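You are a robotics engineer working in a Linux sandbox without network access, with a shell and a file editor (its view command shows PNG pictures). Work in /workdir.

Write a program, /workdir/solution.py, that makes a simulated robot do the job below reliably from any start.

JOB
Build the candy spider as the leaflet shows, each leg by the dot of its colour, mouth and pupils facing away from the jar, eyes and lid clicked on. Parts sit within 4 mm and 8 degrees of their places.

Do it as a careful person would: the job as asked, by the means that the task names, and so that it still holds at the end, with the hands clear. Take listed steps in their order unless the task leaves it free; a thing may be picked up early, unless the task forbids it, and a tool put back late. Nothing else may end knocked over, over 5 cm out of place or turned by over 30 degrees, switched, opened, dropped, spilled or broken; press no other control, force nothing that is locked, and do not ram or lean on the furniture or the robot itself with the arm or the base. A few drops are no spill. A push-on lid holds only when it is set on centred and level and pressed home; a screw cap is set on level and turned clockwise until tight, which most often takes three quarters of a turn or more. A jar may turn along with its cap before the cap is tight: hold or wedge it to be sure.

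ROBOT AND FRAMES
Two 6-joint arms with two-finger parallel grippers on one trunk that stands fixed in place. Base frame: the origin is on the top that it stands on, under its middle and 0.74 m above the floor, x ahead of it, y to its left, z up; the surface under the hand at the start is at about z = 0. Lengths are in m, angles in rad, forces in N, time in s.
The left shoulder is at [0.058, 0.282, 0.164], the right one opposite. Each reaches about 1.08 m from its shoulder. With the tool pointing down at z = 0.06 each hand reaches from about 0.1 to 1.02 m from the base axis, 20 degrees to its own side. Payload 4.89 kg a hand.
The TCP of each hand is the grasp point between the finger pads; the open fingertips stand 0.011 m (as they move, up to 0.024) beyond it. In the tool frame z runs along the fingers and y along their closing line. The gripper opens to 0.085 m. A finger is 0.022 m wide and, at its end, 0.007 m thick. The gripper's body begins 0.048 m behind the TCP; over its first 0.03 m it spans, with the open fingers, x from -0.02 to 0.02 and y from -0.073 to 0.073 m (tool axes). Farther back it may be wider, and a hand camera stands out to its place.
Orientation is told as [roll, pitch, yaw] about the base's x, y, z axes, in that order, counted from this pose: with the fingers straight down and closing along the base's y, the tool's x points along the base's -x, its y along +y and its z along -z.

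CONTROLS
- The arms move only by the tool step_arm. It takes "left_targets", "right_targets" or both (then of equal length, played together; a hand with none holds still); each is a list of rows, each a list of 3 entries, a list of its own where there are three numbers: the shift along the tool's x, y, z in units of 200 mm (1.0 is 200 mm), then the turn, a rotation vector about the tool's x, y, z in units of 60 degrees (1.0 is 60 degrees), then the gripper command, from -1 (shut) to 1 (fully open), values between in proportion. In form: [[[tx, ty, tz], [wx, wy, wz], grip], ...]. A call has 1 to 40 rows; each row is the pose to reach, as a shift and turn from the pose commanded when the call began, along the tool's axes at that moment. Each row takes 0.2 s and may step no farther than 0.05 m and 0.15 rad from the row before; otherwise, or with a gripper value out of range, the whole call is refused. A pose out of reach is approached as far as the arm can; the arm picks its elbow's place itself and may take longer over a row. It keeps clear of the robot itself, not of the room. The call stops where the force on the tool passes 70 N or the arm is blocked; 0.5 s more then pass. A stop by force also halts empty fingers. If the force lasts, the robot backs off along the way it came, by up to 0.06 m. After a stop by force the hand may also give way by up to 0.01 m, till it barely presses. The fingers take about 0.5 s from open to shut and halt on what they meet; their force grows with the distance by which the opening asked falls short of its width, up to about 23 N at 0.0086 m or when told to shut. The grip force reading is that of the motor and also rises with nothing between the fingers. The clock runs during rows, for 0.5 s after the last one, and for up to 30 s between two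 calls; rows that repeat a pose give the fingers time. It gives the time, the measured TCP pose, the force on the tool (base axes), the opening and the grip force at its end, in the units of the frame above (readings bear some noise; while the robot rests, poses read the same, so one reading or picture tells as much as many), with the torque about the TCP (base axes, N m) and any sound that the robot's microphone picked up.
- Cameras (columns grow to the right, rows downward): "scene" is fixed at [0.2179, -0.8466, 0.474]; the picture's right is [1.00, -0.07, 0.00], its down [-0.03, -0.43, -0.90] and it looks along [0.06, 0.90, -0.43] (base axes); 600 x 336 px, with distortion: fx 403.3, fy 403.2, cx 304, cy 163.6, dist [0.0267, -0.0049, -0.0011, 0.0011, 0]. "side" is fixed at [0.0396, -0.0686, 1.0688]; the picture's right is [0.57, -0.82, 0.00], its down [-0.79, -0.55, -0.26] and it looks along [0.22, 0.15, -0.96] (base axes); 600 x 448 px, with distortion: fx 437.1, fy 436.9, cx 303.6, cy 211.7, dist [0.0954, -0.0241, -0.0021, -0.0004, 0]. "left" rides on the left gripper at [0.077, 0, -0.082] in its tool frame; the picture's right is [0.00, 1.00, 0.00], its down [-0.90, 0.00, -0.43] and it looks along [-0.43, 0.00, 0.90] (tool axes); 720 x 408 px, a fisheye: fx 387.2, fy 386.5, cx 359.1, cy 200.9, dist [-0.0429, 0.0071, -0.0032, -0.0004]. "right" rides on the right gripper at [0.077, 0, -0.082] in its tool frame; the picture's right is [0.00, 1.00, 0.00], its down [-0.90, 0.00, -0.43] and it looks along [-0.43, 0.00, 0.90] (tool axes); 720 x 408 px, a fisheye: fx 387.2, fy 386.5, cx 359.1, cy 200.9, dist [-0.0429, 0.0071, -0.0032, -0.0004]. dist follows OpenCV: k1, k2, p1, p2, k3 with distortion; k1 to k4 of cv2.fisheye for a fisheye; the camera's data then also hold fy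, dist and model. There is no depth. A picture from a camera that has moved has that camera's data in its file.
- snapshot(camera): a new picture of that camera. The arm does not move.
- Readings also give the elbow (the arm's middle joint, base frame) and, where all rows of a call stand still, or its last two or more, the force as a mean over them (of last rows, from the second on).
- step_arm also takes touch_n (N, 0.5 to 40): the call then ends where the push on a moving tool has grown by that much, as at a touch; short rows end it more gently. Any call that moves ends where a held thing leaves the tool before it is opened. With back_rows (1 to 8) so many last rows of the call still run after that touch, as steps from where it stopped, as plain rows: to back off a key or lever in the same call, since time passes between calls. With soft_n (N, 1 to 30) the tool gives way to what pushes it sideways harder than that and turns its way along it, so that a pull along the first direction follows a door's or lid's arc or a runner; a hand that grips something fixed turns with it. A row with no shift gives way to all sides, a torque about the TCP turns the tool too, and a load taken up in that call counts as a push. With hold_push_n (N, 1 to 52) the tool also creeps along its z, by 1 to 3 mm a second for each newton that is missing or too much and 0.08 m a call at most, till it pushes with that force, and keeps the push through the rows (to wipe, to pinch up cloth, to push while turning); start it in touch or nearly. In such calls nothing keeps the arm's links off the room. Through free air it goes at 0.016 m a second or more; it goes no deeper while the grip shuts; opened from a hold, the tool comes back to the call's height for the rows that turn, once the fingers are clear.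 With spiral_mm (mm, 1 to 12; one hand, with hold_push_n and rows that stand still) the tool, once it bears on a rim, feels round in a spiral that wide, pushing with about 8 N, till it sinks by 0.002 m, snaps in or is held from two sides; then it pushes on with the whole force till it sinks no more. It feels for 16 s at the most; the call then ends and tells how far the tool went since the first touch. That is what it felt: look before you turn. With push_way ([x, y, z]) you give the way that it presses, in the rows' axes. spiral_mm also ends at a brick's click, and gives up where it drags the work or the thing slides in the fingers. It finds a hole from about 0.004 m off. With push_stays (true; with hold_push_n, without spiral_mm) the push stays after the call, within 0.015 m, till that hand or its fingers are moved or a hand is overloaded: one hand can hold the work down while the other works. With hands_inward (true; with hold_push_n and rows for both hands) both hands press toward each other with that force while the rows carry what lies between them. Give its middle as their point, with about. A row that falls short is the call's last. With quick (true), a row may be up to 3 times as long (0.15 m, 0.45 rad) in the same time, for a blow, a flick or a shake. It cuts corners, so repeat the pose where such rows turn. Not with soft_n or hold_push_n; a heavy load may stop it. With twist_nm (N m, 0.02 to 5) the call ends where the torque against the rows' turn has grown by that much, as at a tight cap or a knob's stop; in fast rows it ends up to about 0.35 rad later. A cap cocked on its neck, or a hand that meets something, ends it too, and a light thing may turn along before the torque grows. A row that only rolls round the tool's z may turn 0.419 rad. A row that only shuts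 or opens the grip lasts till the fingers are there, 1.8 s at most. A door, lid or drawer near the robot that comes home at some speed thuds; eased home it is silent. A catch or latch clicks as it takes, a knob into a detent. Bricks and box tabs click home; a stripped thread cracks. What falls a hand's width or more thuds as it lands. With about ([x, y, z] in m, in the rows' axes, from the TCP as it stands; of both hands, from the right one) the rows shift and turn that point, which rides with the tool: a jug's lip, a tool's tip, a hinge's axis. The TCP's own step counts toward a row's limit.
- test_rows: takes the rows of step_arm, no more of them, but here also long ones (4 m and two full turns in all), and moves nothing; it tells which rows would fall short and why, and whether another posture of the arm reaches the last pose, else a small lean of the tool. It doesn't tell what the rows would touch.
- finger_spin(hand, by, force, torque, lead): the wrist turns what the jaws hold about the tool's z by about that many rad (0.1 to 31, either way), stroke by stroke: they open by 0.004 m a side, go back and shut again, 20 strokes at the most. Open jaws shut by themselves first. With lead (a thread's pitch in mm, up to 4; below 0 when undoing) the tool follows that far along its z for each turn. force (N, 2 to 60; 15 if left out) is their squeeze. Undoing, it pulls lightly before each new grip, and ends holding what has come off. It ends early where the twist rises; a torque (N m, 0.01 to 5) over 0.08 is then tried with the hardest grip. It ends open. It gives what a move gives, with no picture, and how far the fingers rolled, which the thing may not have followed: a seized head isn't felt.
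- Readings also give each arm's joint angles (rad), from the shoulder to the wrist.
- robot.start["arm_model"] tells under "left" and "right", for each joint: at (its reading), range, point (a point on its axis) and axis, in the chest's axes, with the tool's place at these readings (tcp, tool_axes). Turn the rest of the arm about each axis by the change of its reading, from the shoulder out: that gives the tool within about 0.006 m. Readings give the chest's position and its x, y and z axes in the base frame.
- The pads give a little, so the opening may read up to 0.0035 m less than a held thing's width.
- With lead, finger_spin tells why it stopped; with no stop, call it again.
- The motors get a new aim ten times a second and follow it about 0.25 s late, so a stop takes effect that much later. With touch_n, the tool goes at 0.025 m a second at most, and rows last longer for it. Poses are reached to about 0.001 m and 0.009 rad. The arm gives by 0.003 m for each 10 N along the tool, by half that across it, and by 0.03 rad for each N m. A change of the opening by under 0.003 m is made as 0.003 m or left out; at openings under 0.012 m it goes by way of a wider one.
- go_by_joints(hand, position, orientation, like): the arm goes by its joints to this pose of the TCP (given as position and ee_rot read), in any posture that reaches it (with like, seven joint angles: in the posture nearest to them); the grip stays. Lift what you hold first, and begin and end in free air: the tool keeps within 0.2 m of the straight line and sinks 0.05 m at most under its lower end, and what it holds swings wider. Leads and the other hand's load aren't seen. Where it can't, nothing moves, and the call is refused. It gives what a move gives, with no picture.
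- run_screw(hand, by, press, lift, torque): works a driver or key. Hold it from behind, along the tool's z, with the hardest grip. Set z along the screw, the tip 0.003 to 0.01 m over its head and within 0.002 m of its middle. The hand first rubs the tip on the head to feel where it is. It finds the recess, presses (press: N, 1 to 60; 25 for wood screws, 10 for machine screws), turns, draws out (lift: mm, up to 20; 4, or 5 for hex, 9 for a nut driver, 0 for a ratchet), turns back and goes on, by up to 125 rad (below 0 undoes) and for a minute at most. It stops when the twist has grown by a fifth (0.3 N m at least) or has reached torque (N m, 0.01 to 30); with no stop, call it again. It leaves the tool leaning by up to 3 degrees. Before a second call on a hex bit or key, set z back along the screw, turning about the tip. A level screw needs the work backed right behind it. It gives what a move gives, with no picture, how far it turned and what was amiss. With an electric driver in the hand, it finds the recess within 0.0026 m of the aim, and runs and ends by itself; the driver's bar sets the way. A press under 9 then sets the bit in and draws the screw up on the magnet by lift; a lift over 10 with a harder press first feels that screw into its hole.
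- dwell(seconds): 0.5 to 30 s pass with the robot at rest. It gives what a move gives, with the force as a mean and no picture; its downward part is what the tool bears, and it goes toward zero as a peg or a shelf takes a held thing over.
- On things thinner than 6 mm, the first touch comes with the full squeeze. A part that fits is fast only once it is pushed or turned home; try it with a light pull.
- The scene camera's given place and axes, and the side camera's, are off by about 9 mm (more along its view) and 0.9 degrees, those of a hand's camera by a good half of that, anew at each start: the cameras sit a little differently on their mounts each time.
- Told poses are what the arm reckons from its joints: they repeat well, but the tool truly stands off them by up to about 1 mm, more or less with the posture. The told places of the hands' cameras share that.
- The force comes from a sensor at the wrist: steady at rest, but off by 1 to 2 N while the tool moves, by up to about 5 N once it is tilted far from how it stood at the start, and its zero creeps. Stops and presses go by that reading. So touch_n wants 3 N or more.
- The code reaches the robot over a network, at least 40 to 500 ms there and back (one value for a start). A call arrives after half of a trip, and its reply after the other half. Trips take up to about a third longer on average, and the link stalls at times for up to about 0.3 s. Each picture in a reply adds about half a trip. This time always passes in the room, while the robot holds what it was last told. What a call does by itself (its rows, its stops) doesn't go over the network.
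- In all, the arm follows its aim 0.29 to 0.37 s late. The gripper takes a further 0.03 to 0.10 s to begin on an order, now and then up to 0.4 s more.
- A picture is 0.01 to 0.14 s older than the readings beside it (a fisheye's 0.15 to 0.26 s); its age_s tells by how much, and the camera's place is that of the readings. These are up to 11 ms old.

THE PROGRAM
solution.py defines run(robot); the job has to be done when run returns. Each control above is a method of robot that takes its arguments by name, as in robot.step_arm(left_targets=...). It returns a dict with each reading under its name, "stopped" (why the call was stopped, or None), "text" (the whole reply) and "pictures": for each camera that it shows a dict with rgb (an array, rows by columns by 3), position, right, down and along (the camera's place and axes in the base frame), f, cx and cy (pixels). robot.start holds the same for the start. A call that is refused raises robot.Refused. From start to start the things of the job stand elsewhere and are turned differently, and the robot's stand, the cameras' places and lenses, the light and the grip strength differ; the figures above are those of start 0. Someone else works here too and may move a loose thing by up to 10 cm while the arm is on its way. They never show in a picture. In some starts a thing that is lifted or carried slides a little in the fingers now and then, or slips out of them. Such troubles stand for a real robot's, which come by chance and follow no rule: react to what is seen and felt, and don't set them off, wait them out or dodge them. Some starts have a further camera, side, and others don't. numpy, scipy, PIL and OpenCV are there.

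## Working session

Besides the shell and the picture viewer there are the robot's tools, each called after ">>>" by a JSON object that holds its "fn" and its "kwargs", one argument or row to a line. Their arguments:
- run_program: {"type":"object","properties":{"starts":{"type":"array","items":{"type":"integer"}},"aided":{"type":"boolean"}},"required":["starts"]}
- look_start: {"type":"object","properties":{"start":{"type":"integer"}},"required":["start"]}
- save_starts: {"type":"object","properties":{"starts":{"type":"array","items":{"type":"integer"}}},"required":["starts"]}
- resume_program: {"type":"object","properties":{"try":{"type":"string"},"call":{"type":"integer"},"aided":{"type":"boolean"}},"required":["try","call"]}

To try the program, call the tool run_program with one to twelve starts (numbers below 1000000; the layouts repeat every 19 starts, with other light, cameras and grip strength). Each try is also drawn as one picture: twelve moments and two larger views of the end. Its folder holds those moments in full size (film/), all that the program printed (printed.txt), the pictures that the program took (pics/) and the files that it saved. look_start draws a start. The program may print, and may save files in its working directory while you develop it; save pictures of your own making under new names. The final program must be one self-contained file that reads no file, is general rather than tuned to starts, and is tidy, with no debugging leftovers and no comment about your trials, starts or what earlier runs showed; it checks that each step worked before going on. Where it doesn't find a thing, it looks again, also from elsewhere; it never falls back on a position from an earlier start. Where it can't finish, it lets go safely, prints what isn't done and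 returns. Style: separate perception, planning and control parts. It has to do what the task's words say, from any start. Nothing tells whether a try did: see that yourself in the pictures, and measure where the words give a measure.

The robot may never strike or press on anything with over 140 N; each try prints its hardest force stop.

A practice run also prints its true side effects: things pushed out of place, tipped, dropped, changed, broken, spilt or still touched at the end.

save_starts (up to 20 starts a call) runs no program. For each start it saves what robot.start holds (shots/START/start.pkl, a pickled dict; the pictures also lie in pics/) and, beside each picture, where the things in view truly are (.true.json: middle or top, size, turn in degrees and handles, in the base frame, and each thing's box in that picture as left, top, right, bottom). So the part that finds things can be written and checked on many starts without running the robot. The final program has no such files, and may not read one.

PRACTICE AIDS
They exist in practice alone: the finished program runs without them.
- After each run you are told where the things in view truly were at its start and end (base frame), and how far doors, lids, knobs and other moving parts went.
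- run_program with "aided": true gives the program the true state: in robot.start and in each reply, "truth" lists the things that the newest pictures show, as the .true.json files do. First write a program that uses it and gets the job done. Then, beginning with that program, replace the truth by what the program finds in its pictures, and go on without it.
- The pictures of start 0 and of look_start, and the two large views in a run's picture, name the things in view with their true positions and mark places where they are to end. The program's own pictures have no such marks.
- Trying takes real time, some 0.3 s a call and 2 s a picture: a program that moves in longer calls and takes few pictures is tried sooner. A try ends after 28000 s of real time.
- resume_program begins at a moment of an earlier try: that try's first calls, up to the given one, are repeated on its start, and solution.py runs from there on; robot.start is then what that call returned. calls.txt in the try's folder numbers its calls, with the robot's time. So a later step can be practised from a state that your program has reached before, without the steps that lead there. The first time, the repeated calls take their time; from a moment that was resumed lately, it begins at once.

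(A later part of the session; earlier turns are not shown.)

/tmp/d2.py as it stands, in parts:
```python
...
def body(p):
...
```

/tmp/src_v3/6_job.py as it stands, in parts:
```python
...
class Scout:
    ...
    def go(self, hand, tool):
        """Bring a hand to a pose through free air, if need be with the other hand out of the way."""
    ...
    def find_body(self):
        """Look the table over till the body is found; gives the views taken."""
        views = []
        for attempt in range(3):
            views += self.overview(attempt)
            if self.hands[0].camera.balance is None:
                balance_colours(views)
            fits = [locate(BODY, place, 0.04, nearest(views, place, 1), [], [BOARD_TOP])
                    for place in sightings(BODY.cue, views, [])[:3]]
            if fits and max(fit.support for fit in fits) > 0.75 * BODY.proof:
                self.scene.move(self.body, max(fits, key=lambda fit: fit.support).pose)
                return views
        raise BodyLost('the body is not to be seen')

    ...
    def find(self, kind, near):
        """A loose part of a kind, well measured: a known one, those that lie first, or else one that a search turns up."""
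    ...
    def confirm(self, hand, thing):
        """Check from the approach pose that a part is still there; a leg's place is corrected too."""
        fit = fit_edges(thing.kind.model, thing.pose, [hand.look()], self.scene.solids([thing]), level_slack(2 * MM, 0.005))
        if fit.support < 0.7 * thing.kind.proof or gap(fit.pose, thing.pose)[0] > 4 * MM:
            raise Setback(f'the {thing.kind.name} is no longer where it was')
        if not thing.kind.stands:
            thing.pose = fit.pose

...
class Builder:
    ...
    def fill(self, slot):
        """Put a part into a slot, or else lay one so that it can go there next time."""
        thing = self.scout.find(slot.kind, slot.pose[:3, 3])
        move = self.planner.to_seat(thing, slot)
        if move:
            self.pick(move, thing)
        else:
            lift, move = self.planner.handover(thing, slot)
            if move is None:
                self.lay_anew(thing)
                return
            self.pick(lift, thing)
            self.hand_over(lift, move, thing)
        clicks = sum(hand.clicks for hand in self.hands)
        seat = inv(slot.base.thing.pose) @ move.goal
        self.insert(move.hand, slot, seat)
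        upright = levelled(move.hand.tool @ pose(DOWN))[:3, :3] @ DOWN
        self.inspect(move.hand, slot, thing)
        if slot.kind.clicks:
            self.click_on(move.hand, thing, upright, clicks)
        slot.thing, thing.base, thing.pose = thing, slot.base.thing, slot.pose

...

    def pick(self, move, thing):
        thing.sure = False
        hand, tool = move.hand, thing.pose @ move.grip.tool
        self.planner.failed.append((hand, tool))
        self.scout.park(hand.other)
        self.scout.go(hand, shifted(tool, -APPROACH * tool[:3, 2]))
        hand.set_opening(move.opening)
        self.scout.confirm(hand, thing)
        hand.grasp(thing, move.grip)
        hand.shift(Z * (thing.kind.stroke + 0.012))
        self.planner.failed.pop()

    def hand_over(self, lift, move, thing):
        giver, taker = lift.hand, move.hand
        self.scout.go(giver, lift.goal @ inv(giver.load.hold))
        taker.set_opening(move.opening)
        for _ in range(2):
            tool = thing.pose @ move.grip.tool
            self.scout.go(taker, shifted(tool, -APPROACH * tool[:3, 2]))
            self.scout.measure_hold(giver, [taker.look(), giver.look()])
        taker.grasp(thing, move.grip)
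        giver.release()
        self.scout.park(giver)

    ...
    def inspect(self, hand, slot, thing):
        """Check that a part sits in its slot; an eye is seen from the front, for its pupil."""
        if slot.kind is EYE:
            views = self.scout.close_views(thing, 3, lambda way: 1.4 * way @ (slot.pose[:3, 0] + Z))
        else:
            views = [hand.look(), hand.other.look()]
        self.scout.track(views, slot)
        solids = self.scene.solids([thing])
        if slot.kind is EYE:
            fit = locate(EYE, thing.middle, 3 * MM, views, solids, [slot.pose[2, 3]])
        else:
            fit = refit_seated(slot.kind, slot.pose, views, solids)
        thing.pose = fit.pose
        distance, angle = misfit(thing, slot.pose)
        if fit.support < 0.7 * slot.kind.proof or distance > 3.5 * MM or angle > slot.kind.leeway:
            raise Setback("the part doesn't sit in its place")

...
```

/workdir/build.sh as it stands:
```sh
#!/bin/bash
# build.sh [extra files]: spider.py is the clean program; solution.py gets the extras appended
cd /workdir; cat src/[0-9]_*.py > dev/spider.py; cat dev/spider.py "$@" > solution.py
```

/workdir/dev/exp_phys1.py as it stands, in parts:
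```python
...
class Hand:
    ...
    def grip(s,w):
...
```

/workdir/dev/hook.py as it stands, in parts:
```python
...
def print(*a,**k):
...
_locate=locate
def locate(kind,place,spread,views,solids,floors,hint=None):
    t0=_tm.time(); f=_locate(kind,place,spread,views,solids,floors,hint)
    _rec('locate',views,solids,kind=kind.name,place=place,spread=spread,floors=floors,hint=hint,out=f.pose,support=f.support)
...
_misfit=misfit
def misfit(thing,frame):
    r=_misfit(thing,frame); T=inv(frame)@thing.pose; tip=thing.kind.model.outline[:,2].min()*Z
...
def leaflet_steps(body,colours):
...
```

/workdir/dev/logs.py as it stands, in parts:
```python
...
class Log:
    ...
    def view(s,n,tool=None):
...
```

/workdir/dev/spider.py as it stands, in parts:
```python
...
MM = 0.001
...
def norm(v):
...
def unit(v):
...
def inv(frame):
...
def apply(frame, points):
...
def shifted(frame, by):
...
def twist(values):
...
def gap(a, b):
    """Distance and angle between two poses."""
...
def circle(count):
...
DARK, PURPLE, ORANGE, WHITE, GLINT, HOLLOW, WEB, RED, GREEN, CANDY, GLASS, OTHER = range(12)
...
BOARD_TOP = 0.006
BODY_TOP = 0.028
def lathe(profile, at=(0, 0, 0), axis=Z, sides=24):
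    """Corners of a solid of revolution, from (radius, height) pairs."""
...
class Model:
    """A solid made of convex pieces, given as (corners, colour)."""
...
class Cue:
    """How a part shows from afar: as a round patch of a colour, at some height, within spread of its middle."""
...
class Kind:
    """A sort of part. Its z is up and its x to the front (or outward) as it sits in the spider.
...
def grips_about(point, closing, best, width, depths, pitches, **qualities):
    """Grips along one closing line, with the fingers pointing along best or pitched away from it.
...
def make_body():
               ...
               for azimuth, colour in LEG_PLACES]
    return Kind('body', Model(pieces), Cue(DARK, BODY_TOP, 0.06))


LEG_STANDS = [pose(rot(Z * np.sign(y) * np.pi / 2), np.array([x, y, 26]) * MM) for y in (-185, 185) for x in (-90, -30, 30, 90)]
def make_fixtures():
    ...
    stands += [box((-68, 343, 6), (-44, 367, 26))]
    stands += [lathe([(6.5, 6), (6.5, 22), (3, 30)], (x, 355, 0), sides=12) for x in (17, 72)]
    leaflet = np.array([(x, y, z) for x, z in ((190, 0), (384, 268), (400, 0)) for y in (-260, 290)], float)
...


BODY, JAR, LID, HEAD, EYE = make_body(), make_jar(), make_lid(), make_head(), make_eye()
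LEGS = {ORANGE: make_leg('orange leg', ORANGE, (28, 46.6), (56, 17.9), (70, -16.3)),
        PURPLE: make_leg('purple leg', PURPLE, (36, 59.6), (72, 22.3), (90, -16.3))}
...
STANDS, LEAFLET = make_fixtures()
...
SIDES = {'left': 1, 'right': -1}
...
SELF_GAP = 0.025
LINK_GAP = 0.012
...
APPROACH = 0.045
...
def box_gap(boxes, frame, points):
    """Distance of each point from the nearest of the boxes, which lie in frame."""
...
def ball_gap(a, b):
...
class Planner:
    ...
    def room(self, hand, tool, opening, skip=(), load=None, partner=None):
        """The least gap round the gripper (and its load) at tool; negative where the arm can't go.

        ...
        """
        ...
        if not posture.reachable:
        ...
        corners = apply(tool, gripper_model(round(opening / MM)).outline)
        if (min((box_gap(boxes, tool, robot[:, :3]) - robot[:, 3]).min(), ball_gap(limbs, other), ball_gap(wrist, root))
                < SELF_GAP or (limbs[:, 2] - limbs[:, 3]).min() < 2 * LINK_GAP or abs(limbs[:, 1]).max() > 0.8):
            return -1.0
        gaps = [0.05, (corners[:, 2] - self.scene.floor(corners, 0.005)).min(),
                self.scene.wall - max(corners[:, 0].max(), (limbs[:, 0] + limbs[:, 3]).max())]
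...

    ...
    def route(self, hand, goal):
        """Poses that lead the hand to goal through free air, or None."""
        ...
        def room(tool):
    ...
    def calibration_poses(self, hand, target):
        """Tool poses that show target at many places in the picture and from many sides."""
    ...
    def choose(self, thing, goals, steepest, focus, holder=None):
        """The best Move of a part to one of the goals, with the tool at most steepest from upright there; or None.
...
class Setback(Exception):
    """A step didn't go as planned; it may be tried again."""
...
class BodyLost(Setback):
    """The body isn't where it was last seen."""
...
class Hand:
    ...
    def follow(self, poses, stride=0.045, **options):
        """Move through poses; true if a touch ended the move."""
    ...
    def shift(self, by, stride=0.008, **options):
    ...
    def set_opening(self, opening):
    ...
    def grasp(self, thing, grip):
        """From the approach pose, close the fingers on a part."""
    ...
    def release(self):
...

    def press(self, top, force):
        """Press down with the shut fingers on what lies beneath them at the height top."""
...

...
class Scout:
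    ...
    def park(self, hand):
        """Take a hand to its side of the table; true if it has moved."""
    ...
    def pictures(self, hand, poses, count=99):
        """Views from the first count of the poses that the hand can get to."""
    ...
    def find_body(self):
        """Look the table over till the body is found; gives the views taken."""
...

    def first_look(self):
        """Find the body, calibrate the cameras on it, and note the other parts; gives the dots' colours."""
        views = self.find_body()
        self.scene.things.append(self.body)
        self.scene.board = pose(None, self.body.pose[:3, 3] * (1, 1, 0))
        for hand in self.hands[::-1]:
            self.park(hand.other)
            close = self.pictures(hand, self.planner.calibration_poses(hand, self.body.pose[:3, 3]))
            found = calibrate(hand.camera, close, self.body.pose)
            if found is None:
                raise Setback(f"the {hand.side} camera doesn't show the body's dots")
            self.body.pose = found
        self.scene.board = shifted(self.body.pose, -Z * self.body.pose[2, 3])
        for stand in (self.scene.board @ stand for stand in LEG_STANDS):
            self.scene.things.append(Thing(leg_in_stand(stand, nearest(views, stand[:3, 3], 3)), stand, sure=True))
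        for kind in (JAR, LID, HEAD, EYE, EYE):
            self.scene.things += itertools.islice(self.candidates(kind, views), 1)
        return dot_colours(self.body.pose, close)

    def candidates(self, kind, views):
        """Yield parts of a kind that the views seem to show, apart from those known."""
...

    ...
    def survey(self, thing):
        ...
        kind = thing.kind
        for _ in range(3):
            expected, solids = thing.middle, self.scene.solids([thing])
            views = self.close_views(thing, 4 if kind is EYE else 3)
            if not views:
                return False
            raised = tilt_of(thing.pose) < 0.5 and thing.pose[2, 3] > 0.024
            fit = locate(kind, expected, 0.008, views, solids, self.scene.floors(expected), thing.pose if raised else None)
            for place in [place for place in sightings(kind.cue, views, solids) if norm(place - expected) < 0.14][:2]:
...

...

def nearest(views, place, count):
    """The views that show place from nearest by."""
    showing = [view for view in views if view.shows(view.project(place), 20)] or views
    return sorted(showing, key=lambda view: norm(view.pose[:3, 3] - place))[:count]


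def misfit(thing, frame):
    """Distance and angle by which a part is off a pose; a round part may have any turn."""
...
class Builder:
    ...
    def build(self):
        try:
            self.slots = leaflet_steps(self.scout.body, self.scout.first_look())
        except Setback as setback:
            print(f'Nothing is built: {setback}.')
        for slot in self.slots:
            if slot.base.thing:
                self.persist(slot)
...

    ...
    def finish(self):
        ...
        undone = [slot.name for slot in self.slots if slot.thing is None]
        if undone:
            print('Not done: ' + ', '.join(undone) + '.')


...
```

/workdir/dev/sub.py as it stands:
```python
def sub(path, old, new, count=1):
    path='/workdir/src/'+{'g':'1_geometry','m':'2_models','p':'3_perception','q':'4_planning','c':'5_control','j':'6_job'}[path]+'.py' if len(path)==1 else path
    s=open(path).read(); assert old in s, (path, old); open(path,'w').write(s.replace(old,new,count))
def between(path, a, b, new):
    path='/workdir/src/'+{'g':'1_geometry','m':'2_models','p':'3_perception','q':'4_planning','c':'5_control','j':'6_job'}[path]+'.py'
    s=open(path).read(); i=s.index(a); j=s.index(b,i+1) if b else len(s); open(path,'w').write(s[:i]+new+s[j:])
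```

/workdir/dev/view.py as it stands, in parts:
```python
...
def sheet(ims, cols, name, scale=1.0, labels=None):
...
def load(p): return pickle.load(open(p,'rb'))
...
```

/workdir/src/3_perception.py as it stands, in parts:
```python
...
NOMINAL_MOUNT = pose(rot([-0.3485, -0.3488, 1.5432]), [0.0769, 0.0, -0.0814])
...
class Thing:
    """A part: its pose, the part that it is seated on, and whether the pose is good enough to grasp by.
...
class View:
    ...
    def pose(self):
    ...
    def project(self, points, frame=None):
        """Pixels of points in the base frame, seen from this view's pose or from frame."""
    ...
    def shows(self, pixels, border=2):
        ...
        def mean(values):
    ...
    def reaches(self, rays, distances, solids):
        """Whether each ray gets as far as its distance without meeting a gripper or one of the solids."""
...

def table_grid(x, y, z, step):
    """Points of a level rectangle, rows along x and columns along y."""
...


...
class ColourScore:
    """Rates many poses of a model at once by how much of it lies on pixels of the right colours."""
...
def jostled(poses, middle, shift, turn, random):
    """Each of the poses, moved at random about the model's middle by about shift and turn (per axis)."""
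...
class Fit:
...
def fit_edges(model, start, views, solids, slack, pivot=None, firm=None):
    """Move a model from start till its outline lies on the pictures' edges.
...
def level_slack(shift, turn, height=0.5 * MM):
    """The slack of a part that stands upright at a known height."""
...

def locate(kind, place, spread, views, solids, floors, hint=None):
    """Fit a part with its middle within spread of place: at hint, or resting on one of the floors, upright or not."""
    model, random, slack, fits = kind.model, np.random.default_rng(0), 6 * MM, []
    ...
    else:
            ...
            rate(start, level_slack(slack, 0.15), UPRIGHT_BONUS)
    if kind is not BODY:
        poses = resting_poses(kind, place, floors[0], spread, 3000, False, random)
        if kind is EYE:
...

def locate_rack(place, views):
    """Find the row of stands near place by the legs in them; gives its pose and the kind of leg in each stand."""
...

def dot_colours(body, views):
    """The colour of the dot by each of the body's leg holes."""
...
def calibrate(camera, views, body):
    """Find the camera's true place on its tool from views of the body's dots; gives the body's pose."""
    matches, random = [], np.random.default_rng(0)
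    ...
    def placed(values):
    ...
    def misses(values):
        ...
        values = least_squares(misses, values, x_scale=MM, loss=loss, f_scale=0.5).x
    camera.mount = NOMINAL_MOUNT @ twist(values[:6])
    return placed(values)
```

```bash
cd /workdir && cat > dev/t_rack2.py <<'EOF'
from logs import *; import time,os
for d in sorted(glob.glob('/workdir/runs/022_*')+glob.glob('/workdir/runs/019_*')):
    run=os.path.basename(d); L=Log(run)
    if run=='022_start6': continue
    V=[L.view(n) for n in sorted(L.pics)[:8]]
    st=[e['state'] for e in L.L if 'state' in e]; old=st[0]['board']
    B=old@twist(np.r_[np.random.uniform(-.002,.002,2),0,0,0,0.004]); E=[]
    for i,s in enumerate(LEG_STANDS):
        k=LEGS[ORANGE if i<4 else PURPLE]
        f=fit_edges(k.model,B@s,nearest(V,(B@s)[:3,3],3),[],level_slack(3*MM,0.005)); E.append(np.r_[(f.pose-old@s)[:3,3]*1000,f.support])
    E=np.array(E); print(run,'mean',E.mean(0).round(2),'max',abs(E).max(0).round(2)[:3],'min s',E[:,3].min().round(2))
EOF
./py dev/t_rack2.py; grep -h "confirm.*leg" runs/022*/trace.txt | cut -c1-120 | head -30
```

```text
019_start11 mean [-0.03 -0.48  0.01  0.61] max [0.19 1.   0.12] min s 0.47
019_start14 mean [ 0.09 -0.29  0.09  0.62] max [0.27 0.72 0.2 ] min s 0.46
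019_start15 mean [-0.48 -0.71  0.03  0.62] max [0.73 1.21 0.16] min s 0.52
019_start4 mean [-0.32  0.26  0.08  0.62] max [0.52 0.61 0.16] min s 0.48
019_start8 mean [ 0.45  0.14 -0.    0.59] max [0.67 0.35 0.08] min s 0.41
022_start10 mean [-0.21  0.02  0.07  0.63] max [0.48 0.47 0.18] min s 0.53
022_start17 mean [0.19 0.08 0.01 0.6 ] max [0.46 0.39 0.08] min s 0.43
022_start18 mean [ 0.08 -0.41  0.05  0.63] max [0.17 0.62 0.08] min s 0.55
022_start30 mean [-0.7  -0.01  0.1   0.65] max [1.28 0.24 0.25] min s 0.57
022_start32 mean [-0.23 -0.35  0.01  0.57] max [0.62 0.8  0.08] min s 0.41
022_start35 mean [-0.24 -0.27 -0.01  0.64] max [0.68 0.53 0.11] min s 0.55
022_start7 mean [ 0.03 -0.4   0.06  0.62] max [0.17 0.92 0.13] min s 0.54
  confirm orange leg [122] d [-0.1 -0.2  0.1] s0.73 ERR [0.  0.5 0.2] yaw 0.1 tilt 0.1/0
  confirm orange leg [144] d [ 0.1 -0.   0.1] s0.71 ERR [0.1 0.6 0.3] yaw -0.0 tilt 0.0/0
  confirm orange leg [166] d [ 0.  -0.4  0.1] s0.76 ERR [0.2 0.3 0.3] yaw 0.1 tilt 0.0/0
  confirm orange leg [188] d [ 0.  -0.3  0.1] s0.69 ERR [0.1 0.4 0.3] yaw 0.1 tilt 0.1/0
  confirm purple leg [210] d [-0.1  0.2  0.1] s0.75 ERR [-0.  -0.7 -0.3] yaw -0.0 tilt 0.0/0
  confirm purple leg [232] d [-0.1  0.2  0. ] s0.74 ERR [-0.1 -0.7 -0.3] yaw -0.0 tilt 0.1/0
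  confirm purple leg [252] d [0.1 0.2 0. ] s0.71 ERR [ 0.1 -0.7 -0.3] yaw -0.0 tilt 0.1/0
  confirm purple leg [274] d [0.1 0.2 0.1] s0.72 ERR [ 0.2 -0.7 -0.3] yaw -0.1 tilt 0.1/0
  confirm orange leg [119] d [-0.1 -0.   0. ] s0.70 ERR [-0.2  0.8  0.2] yaw 0.0 tilt 0.0/0
  confirm orange leg [141] d [ 0. -0. -0.] s0.69 ERR [-0.   0.8  0.1] yaw 0.0 tilt 0.0/0
  confirm orange leg [161] d [-0.2  0.2 -0. ] s0.73 ERR [-0.2  1.   0.1] yaw 0.1 tilt 0.0/0
  confirm orange leg [183] d [-0.3  0.2 -0. ] s0.68 ERR [-0.3  1.   0.1] yaw 0.0 tilt 0.0/0
  confirm purple leg [204] d [-0.2  0.   0. ] s0.72 ERR [-0.2 -0.7 -0.3] yaw 0.0 tilt 0.0/0
  confirm purple leg [226] d [0.1 0.1 0. ] s0.74 ERR [ 0.1 -0.6 -0.3] yaw -0.0 tilt 0.0/0
  confirm purple leg [247] d [ 0.2 -0.1 -0. ] s0.74 ERR [ 0.2 -0.9 -0.3] yaw -0.1 tilt 0.1/0
  confirm purple leg [268] d [0.1 0.1 0. ] s0.74 ERR [ 0.1 -0.7 -0.3] yaw -0.0 tilt 0.1/0
  confirm orange leg [137] d [0.  0.  0.2] s0.68 ERR [-0.   0.7  0.3] yaw 0.1 tilt 0.1/0
  confirm orange leg [158] d [ 0.2 -0.2  0.2] s0.71 ERR [0.1 0.5 0.3] yaw 0.1 tilt 0.1/0
  confirm orange leg [178] d [-0.1 -0.1  0.3] s0.71 ERR [-0.1  0.6  0.4] yaw 0.1 tilt 0.1/0
  confirm orange leg [200] d [0.4 0.  0.1] s0.66 ERR [0.3 0.7 0.3] yaw 0.1 tilt 0.0/0
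  confirm purple leg [221] d [0.2 0.7 0.1] s0.72 ERR [-0.1 -0.2 -0.3] yaw 0.1 tilt 0.0/0
  confirm purple leg [244] d [0.1 0.3 0.1] s0.73 ERR [-0.2 -0.6 -0.3] yaw 0.0 tilt 0.0/0
  confirm purple leg [265] d [0.2 0.3 0.2] s0.77 ERR [-0.  -0.6 -0.1] yaw 0.0 tilt 0.1/0
  confirm purple leg [287] d [0.4 0.6 0.1] s0.71 ERR [ 0.1 -0.3 -0.3] yaw -0.0 tilt 0.0/0
  confirm orange leg [133] d [-0.2 -0.2  0.3] s0.71 ERR [-0.1  0.1  0.4] yaw 0.0 tilt 0.1/0
  confirm orange leg [155] d [-0.4 -0.1  0.3] s0.70 ERR [-0.3  0.3  0.3] yaw -0.0 tilt 0.1/0
  confirm orange leg [194] d [-0.3 -0.1  0.3] s0.73 ERR [-0.2  0.2  0.4] yaw 0.0 tilt 0.1/0
  confirm orange leg [216] d [-0.3 -0.1  0.1] s0.65 ERR [-0.2  0.2  0.2] yaw 0.0 tilt 0.0/0
  confirm purple leg [238] d [-0.1  0.3  0.2] s0.74 ERR [-0.  -0.9 -0.2] yaw 0.1 tilt 0.1/0
  confirm purple leg [259] d [-0.3  0.5  0.1] s0.77 ERR [-0.2 -0.8 -0.3] yaw 0.0 tilt 0.1/0
```

```bash
cd /workdir && cat > /tmp/e2.py <<'EOF'
from sub import *
between('p','def locate_rack','def dot_colours','''def locate_board(body, views):
    """Find the board, near the body, by the legs in its stands; gives its pose and the legs."""
    kinds, random, legs = list(LEGS.values()), np.random.default_rng(0), []
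    scores = [ColourScore(kind.model, views, []) for kind in kinds]
    places = body[:3, 3] + table_grid((-0.12, 0.121), (-0.12, 0.121), -body[2, 3], 0.006).reshape(-1, 3)
    tries = np.array([pose(axes, place) for axes in (None, body[:3, :3]) for place in places])
    for scale in 0.5 ** np.arange(6):
        rates = np.array([[score(tries @ stand) for score in scores] for stand in LEG_STANDS])
        best = rates.max(1).sum(0).argmax()
        board, held = tries[best], rates[:, :, best].argmax(1)
        tries = np.r_[[board], jostled(np.tile(board, (80, 1, 1)), 0 * Z, 4 * MM * scale * (X + Y), 0.02 * scale * Z, random)]
    for index, stand in zip(held, board @ LEG_STANDS):
        kind = kinds[index]
        fit = fit_edges(kind.model, stand, nearest(views, stand[:3, 3], 3), [], level_slack(3 * MM, 0.005))
        legs.append(Thing(kind, fit.pose, sure=fit.support > 0.75 * kind.proof))
    return board, legs


''')
between('j','def nearest(','def misfit','')
sub('p','def table_grid(','''def nearest(views, place, count):
    """The views that show place from nearest by."""
    showing = [view for view in views if view.shows(view.project(place), 20)] or views
    return sorted(showing, key=lambda view: norm(view.pose[:3, 3] - place))[:count]


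def table_grid(''')
between('j','    def first_look','    def candidates','''    def first_look(self):
        """Find the body, calibrate the cameras on it, and note the other parts; gives the dots' colours."""
        views = self.find_body()
        self.scene.board, legs = locate_board(self.body.pose, views)
        self.scene.things = [self.body] + legs
        for hand in self.hands[::-1]:
            self.park(hand.other)
            close = self.pictures(hand, self.planner.calibration_poses(hand, self.body.pose[:3, 3]))
            found = calibrate(hand.camera, close, self.body.pose)
            if found is None:
                raise BodyLost(f"the {hand.side} camera doesn't show the body's dots where they were")
            self.body.pose = found
        self.scene.board, legs = locate_board(self.body.pose, views)
        self.scene.things = [self.body] + legs
        for kind in (JAR, LID, HEAD, EYE, EYE):
            self.scene.things += itertools.islice(self.candidates(kind, views), 1)
        return dot_colours(self.body.pose, close)

''')
sub('j','''        try:
            self.slots = leaflet_steps(self.scout.body, self.scout.first_look())
        except Setback as setback:
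            print(f'Nothing is built: {setback}.')
        for slot''','''        for _ in range(3):
            try:
                self.slots = leaflet_steps(self.scout.body, self.scout.first_look())
                break
            except Setback as setback:
                print(f'first look: {setback}')
        for slot''')
sub('j','''        if undone:
            print('Not done: ' + ', '.join(undone) + '.')''','''        if undone or not self.slots:
            print(f"Not done: {', '.join(undone) or 'the whole spider'}.")''')
EOF
./py /tmp/e2.py && ./build.sh dev/hook.py && cat > dev/t_cal.py <<'EOF'
from logs import *; import time,os,spider
ls=spider.least_squares
def spy(f,x,**k):
    r=ls(f,x,**k); spy.r=r.fun; return r
spider.least_squares=spy
for d in sorted(glob.glob('/workdir/runs/022_*')+glob.glob('/workdir/runs/019_*')):
    run=os.path.basename(d); L=Log(run)
    if run=='022_start6': continue
    st=[e['state'] for e in L.L if 'state' in e]; body=st[0]['things'][0][1]
    first=[e['call'] for e in L.L if 'state' in e][0]
    for side in SIDES:
        V=[L.view(n) for n in sorted(L.pics)[8:] if n<=first and L.pics[n]['side']==side]
        c=V[0].camera; m=c.mount; c.mount=NOMINAL_MOUNT.copy()
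        calibrate(c,V,body); print(run,side,len(V),len(spy.r),'rms',np.sqrt(np.mean(spy.r**2)).round(2),'mean',abs(spy.r).mean().round(2),'p90',np.percentile(abs(spy.r),90).round(2))
EOF
./py dev/t_cal.py
```

```text
019_start11 left 7 718 rms 0.28 mean 0.23 p90 0.46
019_start11 right 8 817 rms 0.27 mean 0.21 p90 0.45
019_start14 left 7 767 rms 0.29 mean 0.23 p90 0.47
019_start14 right 8 803 rms 0.31 mean 0.25 p90 0.5
019_start15 left 8 798 rms 0.33 mean 0.26 p90 0.51
019_start15 right 8 798 rms 0.25 mean 0.2 p90 0.39
019_start4 left 8 806 rms 0.26 mean 0.21 p90 0.42
019_start4 right 8 803 rms 0.28 mean 0.22 p90 0.44
019_start8 left 8 801 rms 0.32 mean 0.25 p90 0.51
019_start8 right 8 799 rms 0.31 mean 0.24 p90 0.51
022_start10 left 7 729 rms 0.28 mean 0.22 p90 0.47
022_start10 right 8 797 rms 0.34 mean 0.27 p90 0.57
022_start17 left 8 789 rms 0.31 mean 0.25 p90 0.52
022_start17 right 8 794 rms 0.27 mean 0.21 p90 0.43
022_start18 left 8 798 rms 0.28 mean 0.22 p90 0.48
022_start18 right 8 843 rms 0.34 mean 0.27 p90 0.55
022_start30 left 7 764 rms 0.27 mean 0.21 p90 0.41
022_start30 right 8 786 rms 0.29 mean 0.24 p90 0.49
022_start32 left 8 800 rms 0.29 mean 0.23 p90 0.47
022_start32 right 8 814 rms 0.28 mean 0.22 p90 0.46
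022_start35 left 14 921 rms 0.32 mean 0.26 p90 0.52
022_start35 right 14 940 rms 0.3 mean 0.24 p90 0.49
022_start7 left 8 828 rms 0.27 mean 0.21 p90 0.45
022_start7 right 8 830 rms 0.35 mean 0.29 p90 0.57
```

```bash
cd /workdir && cat > /tmp/e3.py <<'EOF'
from sub import *
sub('p',"table_grid((-0.12, 0.121), (-0.12, 0.121), -body[2, 3], 0.006)","table_grid((-0.132, 0.133), (-0.132, 0.133), -body[2, 3], 0.006)")
sub('p','''    camera.mount = NOMINAL_MOUNT @ twist(values[:6])
    return placed(values)''','''    if np.std(misses(values)) > 0.7:
        return None
    camera.mount = NOMINAL_MOUNT @ twist(values[:6])
    return placed(values)''')
sub('p','''dots; gives the body's pose."""''','''dots; gives the body's pose, or None."""''')
sub('j','''        self.scene.board, legs = locate_board(self.body.pose, views)
        self.scene.things = [self.body] + legs
''','''        self.note_board(views)
''',2)
sub('j','''    def first_look(self):''','''    def note_board(self, views):
        """Begin the scene anew, with the body, the board and the legs."""
        self.scene.board, legs = locate_board(self.body.pose, views)
        self.scene.things = [self.body] + legs

    def first_look(self):''')
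# body grips and the slide
sub('m',"""    return Kind('body', Model(pieces), Cue(DARK, BODY_TOP, 0.06))""","""    neck_grips = [grip for side in (Y, -Y) for grip in grips_about((-62, 0, -11), side, -Z, 53.4, [5], [0, -15, 15])]
    return Kind('body', Model(pieces), Cue(DARK, BODY_TOP, 0.06), neck_grips)""")
sub('c','''    def press(self, top, force):''','''    def drag(self, frame):
        """Slide the held part over the board to a pose, and let go."""
        tool, self.load = frame @ inv(self.load.hold), None
        self.follow([tool], 0.004, touch_n=20)
        self.release()

    def press(self, top, force):''')
between('j','    def pick(self, move, thing):','    def hand_over','''    def centre_body(self):
        """Slide the body back between the stands if it has been moved, so that the legs have room."""
        body, home = self.scout.body, shifted(self.scene.board, BODY_TOP * Z)
        move = self.planner.choose(body, [home], 0.3, home[:3, 3]) if gap(body.pose, home)[0] > 0.02 else None
        if move:
            self.take(move, body)
            move.hand.drag(home)
            self.scene.move(body, home)
            self.scout.find_body()

    def take(self, move, thing):
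        thing.sure = False
        hand, tool = move.hand, thing.pose @ move.grip.tool
        self.planner.failed.append((hand, tool))
        self.scout.park(hand.other)
        self.scout.go(hand, shifted(tool, -APPROACH * tool[:3, 2]))
        hand.set_opening(move.opening)
        self.scout.confirm(hand, thing)
        hand.grasp(thing, move.grip)

    def pick(self, move, thing):
        self.take(move, thing)
        move.hand.shift(Z * (thing.kind.stroke + 0.012))
        self.planner.failed.pop()

''')
sub('j','''        thing = self.scout.find(slot.kind, slot.pose[:3, 3])
        move = self.planner.to_seat''','''        if slot.kind is JAR or not slot.kind.stands:
            self.centre_body()
        thing = self.scout.find(slot.kind, slot.pose[:3, 3])
        move = self.planner.to_seat''')
sub('j',"""            raise Setback(f'the {thing.kind.name} is no longer where it was')""",
"""            raise (BodyLost if thing is self.body else Setback)(f'the {thing.kind.name} is no longer where it was')""")
# C: eye inspection, parking
sub('p','''def locate(kind, place, spread, views, solids, floors, hint=None):
    """Fit a part with its middle within spread of place: at hint, or resting on one of the floors, upright or not."""''',
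'''def locate(kind, place, spread, views, solids, floors, hint=None, upright=False):
    """Fit a part with its middle within spread of place: at hint, or resting on one of the floors, maybe upright."""''')
sub('p',"    if kind is not BODY:\n        poses = resting","    if not upright:\n        poses = resting")
sub('j',"nearest(views, place, 1), [], [BOARD_TOP])","nearest(views, place, 1), [], [BOARD_TOP], upright=True)")
sub('j',"views, solids, [slot.pose[2, 3]])","views, solids, [slot.pose[2, 3]], upright=True)")
sub('dev/hook.py',"""def locate(kind,place,spread,views,solids,floors,hint=None):
    t0=_tm.time(); f=_locate(kind,place,spread,views,solids,floors,hint)""","""def locate(kind,place,spread,views,solids,floors,hint=None,upright=False):
    t0=_tm.time(); f=_locate(kind,place,spread,views,solids,floors,hint,upright)""")
# E: graded gap to the robot
sub('q','''        if (min((box_gap(boxes, tool, robot[:, :3]) - robot[:, 3]).min(), ball_gap(limbs, other), ball_gap(wrist, root))
                < SELF_GAP or (limbs[:, 2] - limbs[:, 3]).min() < 2 * LINK_GAP or abs(limbs[:, 1]).max() > 0.8):
            return -1.0
        gaps = [0.05, (corners''','''        own = min((box_gap(boxes, tool, robot[:, :3]) - robot[:, 3]).min(), ball_gap(limbs, other), ball_gap(wrist, root))
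        if own < SELF_GAP / 2 or (limbs[:, 2] - limbs[:, 3]).min() < 2 * LINK_GAP or abs(limbs[:, 1]).max() > 0.8:
            return -1.0
        gaps = [0.05, 3 * (own - SELF_GAP), (corners''')
EOF
./py /tmp/e3.py && ./build.sh dev/hook.py && grep -n "park(" src/6_job.py; grep -n -B3 -A25 "== left eye" runs/022_start10/trace.txt | cut -c1-170 | sed -n 1,5p; grep -n "doesn't sit" runs/022_start10/trace.txt
```

```text
19:        if path is None and not hand.other.load and self.park(hand.other):
25:    def park(self, hand):
55:                    self.park(hand.other)
83:            self.park(hand.other)
108:                    self.park(hand.other)
282:        self.scout.park(hand.other)
303:        self.scout.park(giver)
371:        self.scout.park(hand.other)
389:                    self.scout.park(hand.other)
418:                self.scout.park(hand)
358-  register d [ 0.  -0.2] r 0.00 s0.71 others [0.5 0. ] ERR [ 0.6 -0.   0.3] yaw 0.0 tilt 0.1/0
359-  refit head [325, 326] d [-0.2  0.1 -1.1] r [-0.6  0.6  0.2] s0.58 ERR [ 0.2 -0.1 -0.1] yaw 0.2 tilt 0.9/0
360-  misfit head 1.1mm 0.8deg tip [-0.5 -0.3 -1.1] rot [-0.6  0.6  0.2]
361:== left eye (call 326, 484s)
362-    #327 r n17 t705 [ 0.3602 -0.47    0.3301] F [ 0.   0.  -0.6] w 0.0851   
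448:!!! right eye: the part doesn't sit in its place
```

```bash
cd /workdir && sed -n 425,470p runs/022_start10/trace.txt | cut -c1-190
```

```text
    #387 l n28 t885 [ 0.2368 -0.0474  0.1162] F [ 0.1  0.1 -0.2] w 0.0221   
    #388 r n36 t894 [0.3288 0.0321 0.1776] F [ 0.2  1.5 -0.5] w 0.0851   
  register d [-0.1  0.1] r 0.18 s0.65 others [0.2 0.1] ERR [-0.5  0.2  0.3] yaw 0.2 tilt 0.1/0
  refit head [390, 391] d [-0.1  0.4 -0.7] r [0.  0.1 0.2] s0.68 ERR [ 0.  -0.5  0.4] yaw 0.3 tilt 0.1/0
  refit eye [390, 391] d [ 0.  -0.1 -0.1] r [ 0. -0.  0.] s0.66 ERR [-0.3 -0.2 -0.4] yaw 1.3 tilt 0.4/1
  misfit eye 3.6mm 0.4deg tip [ 0.2 -0.4  3.5] rot [ 0.4 -0.  -0. ]
    #392 l n2 t896 [ 0.2369 -0.0473  0.1118] F [ 0.1  0.  -0.1] w 0.0221   
    #393 l n7 t898 [ 0.2369 -0.0474  0.1015] F [-0.1 -0.2  1.1] w 0.0221 {'touch_n': 7.0}  
  lower short 1.3 1.6s
  register d [ 0.1 -0.2] r -0.08 s0.67 others [0.2 0.2] ERR [-0.5 -0.   0.3] yaw 0.1 tilt 0.1/0
  refit head [394, 395] d [-0.2  0.4 -1. ] r [-0.1 -0.1  0.1] s0.63 ERR [ 0.2 -0.5  0. ] yaw 0.1 tilt 0.1/0
  refit eye [394, 395] d [ 0.  -0.5 -0.1] r [ 0. -0.  0.] s0.65 ERR [-0.2 -0.1 -0.2] yaw 1.3 tilt 0.4/1
  misfit eye 1.4mm 0.4deg tip [ 0.4 -0.6  1.1] rot [0.4 0.2 0.2]
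    #396 l n2 t900 [ 0.2371 -0.0482  0.1006] F [0.1 0.  0. ] w 0.0308   
    #397 l n5 t901 [ 0.237  -0.0476  0.1457] F [ 0.  -0.1 -0.4] w 0.0308   
    #398 r n30 t910 [ 0.2759 -0.1205  0.167 ] F [ 3.8  0.  -0.3] w 0.0851   
    #400 r n32 t920 [0.3052 0.0256 0.1438] F [0.2 2.1 0.6] w 0.0851   
    #402 r n40 t931 [ 0.4799 -0.1499  0.1991] F [0.  0.4 0.3] w 0.0851   
    #403 r n14 t934 [ 0.3088 -0.0421  0.1761] F [ 0.9  0.7 -0.2] w 0.0851   
  register d [0.1 0.3] r -0.21 s0.80 others [0.2 0.7] [0.6 0.6] ERR [-0.4  0.2  0.3] yaw -0.1 tilt 0.1/0
  refit head [399, 401, 404] d [-0.3  0.3 -1.7] r [-0.2 -0.   0. ] s0.66 ERR [ 0.4  0.2 -0.6] yaw -0.1 tilt 0.1/0
  locate eye [399, 401, 404] at [ 0.2368 -0.0469  0.0843] tilt 31 s0.65 m0.65 ERR [-0.2  0.1  0.3] yaw 9.5 tilt 31.2/0 0.5s
  misfit eye 2.3mm 31.6deg tip [-3.6  3.5  3.9] rot [21.3 23.   4. ]
!!! right eye: the part doesn't sit in its place
== right eye (call 404, 624s)
    #405 r n40 t949 [ 0.3428 -0.0286  0.1588] F [ 1.   1.9 -0.3] w 0.0851   
    #406 r n4 t951 [ 0.3377 -0.0316  0.1411] F [ 1.5  2.4 -0.2] w 0.0851   
    #408 r n33 t960 [ 0.2681 -0.1405  0.1486] F [4.4 0.2 0.2] w 0.0851   
    #410 r n35 t969 [0.3055 0.0263 0.1437] F [ 0.1  2.1 -0.8] w 0.0851   
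    #412 r n7 t972 [ 0.3335 -0.0181  0.1434] F [0.5 2.8 0. ] w 0.0851   
  locate eye [407, 409, 411, 413] at [ 0.2374 -0.0473  0.0842] tilt 106 s0.68 m0.89 ERR [ 0.4 -0.3  0.2] yaw 75.5 tilt 106.4/0 0.6s
  locate eye [407, 409, 411, 413] at [ 0.2854 -0.1173  0.0103] tilt 130 s0.23 m0.42 ERR [ 48.4 -44.3 -72.7] yaw -94.3 tilt 130.4/0 0.4s
  locate eye [407, 409, 411, 413] at [ 0.2246 -0.0352  0.021 ] tilt 138 s0.28 m0.32 ERR [-12.4  11.8 -63. ] yaw 168.3 tilt 138.1/0 0.4s
  choose eye of 1: None 0.0s
  handover None | None 0.0s
  choose eye of 60: None 6.1s
  choose eye of 39: None 20.8s
  choose eye of 39: None 21.9s
!!! right eye: there is no way to take the eye
== right eye (call 413, 701s)
    #414 l n28 t1008 [0.3601 0.4698 0.3306] F [-0.1  0.2 -0.2] w 0.0308   
    #415 r n24 t1014 [ 0.2537 -0.0736  0.1197] F [1.1 1.6 0. ] w 0.0851   
    #417 r n20 t1020 [ 0.2469 -0.0525  0.1305] F [-0.9 -1.   0.3] w 0.0851   
    #419 r n26 t1026 [ 0.2557 -0.0321  0.1255] F [ 1.1  0.5 -0.2] w 0.0851   
    #421 r n40 t1036 [ 0.2335 -0.0469  0.1597] F [-1.3  0.3  0. ] w 0.0851   
    #422 r n6 t1038 [ 0.2322 -0.0475  0.1314] F [-1.2  0.2  0.6] w 0.0851   
```

```bash
cd /workdir && cat > /tmp/e4.py <<'EOF'
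from sub import *
between('j','    def park(self, hand):','    def pictures','''    def park(self, hand, insist=True):
        """Take a hand to its side of the table, if need be after the other one; true if it has moved."""
        parking = self.planner.parking(hand)
        if gap(hand.tool, parking)[0] < 0.01:
            return False
        path = self.planner.route(hand, parking)
        if path is None and insist and not hand.other.load and self.park(hand.other, insist=False):
            path = self.planner.route(hand, parking)
        if path:
            hand.follow(path)
        return bool(path)

''')
EOF
./py /tmp/e4.py && ./build.sh dev/hook.py; grep -n -B14 -A3 "fingers met" runs/022_start30/trace.txt | cut -c1-190; ./py - <<'EOF'
from logs import *
L=Log('022_start30'); B=[e['state'] for e in L.L if 'state' in e][0]['board']
ims=[];lab=[]
for n in (357,359,361,363,365,369):
    if n not in L.pics: continue
    v=L.view(n)
    for m in STANDS[-2:]:
        c=v.project(apply(B,m.middle))
        if v.shows(c,20):
            r=int(0.025*387/norm(v.pose[:3,3]-apply(B,m.middle))); size=300; k=size/(2*r)
            M=np.array([[k,0,(r-c[0])*k],[0,k,(r-c[1])*k]]); im=cv2.warpAffine(gam(v.rgb,0.8),M,(size,size),flags=cv2.INTER_CUBIC)
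            for p in v.project(apply(B,m.outline))@M[:,:2].T+M[:,2]: cv2.circle(im,tuple(p.round().astype(int)),1,(255,0,0),-1)
            ims.append(im); lab.append(n)
sheet(ims,4,'o',1,lab)
EOF
```

```text
358-    #356 l n2 t780 [0.3197 0.3166 0.073 ] F [-0.7  1.9 -0.2] w 0.085   
359-    #358 l n24 t786 [0.324  0.3454 0.0681] F [-1.2 -1.1  0.5] w 0.085   
360-    #360 l n35 t794 [0.3339 0.3444 0.1004] F [ 1.  -1.   0.5] w 0.085   
361-    #361 l n13 t797 [0.3364 0.344  0.0678] F [ 1.7 -0.7  0.9] w 0.085   
362-    #363 l n40 t807 [0.3305 0.3224 0.1002] F [-1.6  0.2 -0.3] w 0.085   
363-    #364 l n13 t810 [0.3288 0.3167 0.0722] F [-2.7  0.9  0.1] w 0.085   
364-  locate eye [357, 359, 362, 365] at [0.3253 0.3248 0.0172] tilt 0 s0.64 m0.79 ERR [ 0.3 -0.2  0.2] yaw -1.6 tilt 0.1/0 0.7s
365-  choose eye of 1: left cl [-0.87 -0.5   0.  ] po [ 0.  0. -1.] at [0.    0.    0.028] open 0.046 goal [ 0.237 -0.073  0.073] tilt 0 0.1s
366-    #366 l n33 t819 [0.3271 0.3213 0.1003] F [-0.9 -0.1  0. ] w 0.085   
367-    #367 l n22 t824 [0.3252 0.3243 0.0796] F [0.1 0.4 0.5] w 0.085   
368-    #368 l n2 t825 [0.3251 0.3243 0.0796] F [0.  0.4 0.6] w 0.046   
369-  confirm eye [369] d [-0.   0.4  0.2] s0.63 ERR [0.3 0.1 0.5] yaw -1.5 tilt 0.1/0
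370-    #370 l n11 t829 [0.3258 0.3246 0.0379] F [0.2 0.3 1.6] w 0.046 {'touch_n': 5} stopped in row 11 (left hand): the force on the tool changed by as much as was a 
371-    #371 l n5 t830 [0.3255 0.3248 0.0828] F [-0.2  0.3  0. ] w 0.046   
372:!!! left eye: the fingers met something on their way to the eye
373-== left eye (call 371, 554s)
374-    #372 l n17 t835 [0.3975 0.3019 0.0666] F [0.4 0.4 0.3] w 0.046   
375-    #373 l n2 t836 [0.3974 0.3019 0.0666] F [0.6 0.3 0.5] w 0.085   
```

View /workdir/v/o.png

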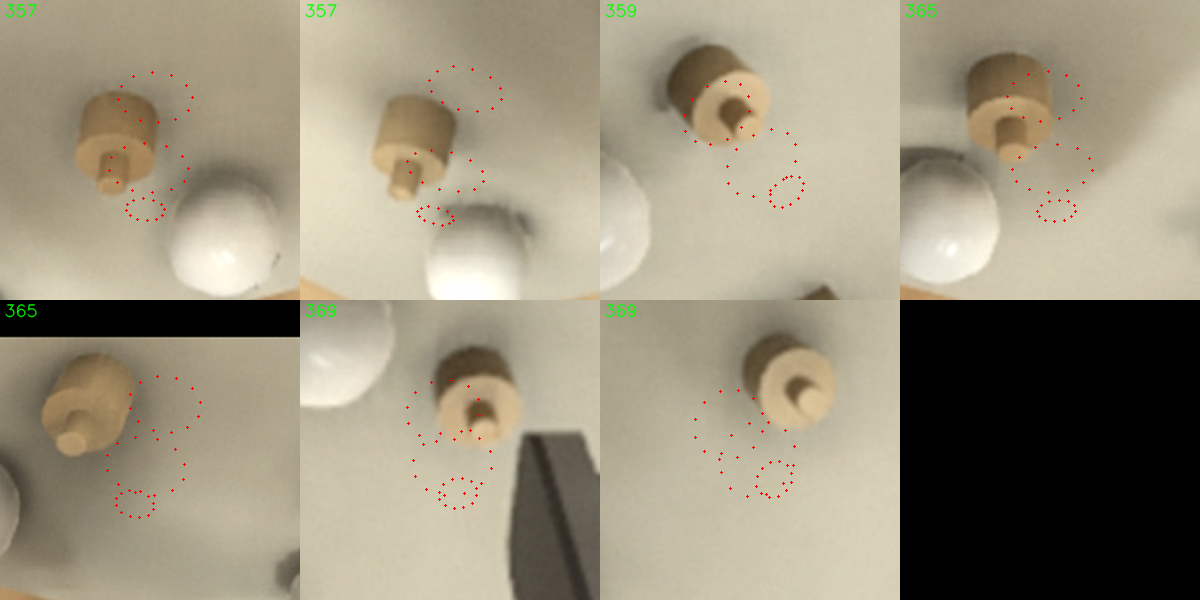

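```bash
cd /workdir && cat > dev/t_stand.py <<'EOF'
from logs import *; import os
class Any(View):
    pass
def M(r,h1,rp,h2): return Model([(lathe([(r,6),(r,h1)],sides=24),WHITE),(lathe([(rp,h1),(rp,h2)],sides=16),GLASS)])
for run in ('022_start30','022_start7','022_start10','022_start17','019_start4'):
    L=Log(run); B=[e['state'] for e in L.L if 'state' in e][0]['board']
    for x in (17,72):
        p=apply(B,np.array([x,355,0])*MM)
        V=[L.view(n) for n in sorted(L.pics) if n>50]
        V=[v for v in V if v.shows(v.project(p),30) and norm(v.pose[:3,3]-p)<0.24][:8]
        if len(V)<2: continue
        best=None
        for h1 in (16,18,20):
          for h2 in (h1+6,h1+8):
            m=M(6.5,h1,2.6,h2); f=fit_edges(m,pose(B[:3,:3],p),V,[],(0.01,0.01,1e-5,1e-4,1e-4,1e-4)); f=fit_edges(m,f.pose,V,[],(0.004,0.004,1e-5,1e-4,1e-4,1e-4))
            if best is None or f.support>best[0]: best=(f.support,h1,h2,f.pose)
        print(run,x,len(V),round(best[0],2),best[1:3],(apply(inv(B),best[3][:3,3])*1000).round(1))
EOF
./py dev/t_stand.py
```

```text
022_start30 17 8 0.66 (16, 22) [ 25.  355.2   0. ]
022_start30 72 8 0.32 (16, 22) [ 81.8 358.   -0. ]
022_start7 17 8 0.69 (16, 22) [ 25.1 354.5   0. ]
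022_start7 72 8 0.34 (18, 26) [ 79.4 355.1   0. ]
022_start10 17 7 0.66 (16, 22) [ 25.2 355.    0. ]
022_start10 72 8 0.37 (20, 26) [ 81.3 356.3   0. ]
022_start17 17 8 0.69 (16, 22) [ 25.1 355.    0. ]
022_start17 72 8 0.63 (16, 22) [ 85. 355.   0.]
019_start4 17 4 0.61 (16, 22) [ 24.7 355.6  -0. ]
```

```bash
cd /workdir && ./py - <<'EOF'
from sub import *
sub('m',"stands += [lathe([(6.5, 6), (6.5, 22), (3, 30)], (x, 355, 0), sides=12) for x in (17, 72)]","stands += [lathe([(6.8, 6), (6.8, 16), (3, 22.5)], (x, 355, 0), sides=12) for x in (25, 85)]")
EOF
./build.sh dev/hook.py; ./py - <<'EOF'
from logs import *
ims=[];lab=[]
for run in ('022_start30','022_start7'):
  L=Log(run); B=[e['state'] for e in L.L if 'state' in e][0]['board']
  for m in (STANDS[-3],STANDS[-1],STANDS[5]):
    p=apply(B,m.middle); V=[L.view(n) for n in sorted(L.pics) if n>290]
    V=[v for v in V if v.shows(v.project(p),40) and v.reaches(unit(p-v.pose[:3,3])[None],norm(p-v.pose[:3,3])[None],[])[0]]; V=sorted(V,key=lambda v:norm(v.pose[:3,3]-p))[:3:2]
    for v in V:
            c=v.project(p)
            r=int(0.028*387/norm(v.pose[:3,3]-p)); size=300; k=size/(2*r)
            M=np.array([[k,0,(r-c[0])*k],[0,k,(r-c[1])*k]]); im=cv2.warpAffine(gam(v.rgb,0.8),M,(size,size),flags=cv2.INTER_CUBIC)
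            for q in v.project(apply(B,m.outline))@M[:,:2].T+M[:,2]: cv2.circle(im,tuple(q.round().astype(int)),2,(255,0,0),-1)
            ims.append(im); lab.append(v.n)
sheet(ims,4,'o',1,lab)
EOF
```

```text
(no output)
```

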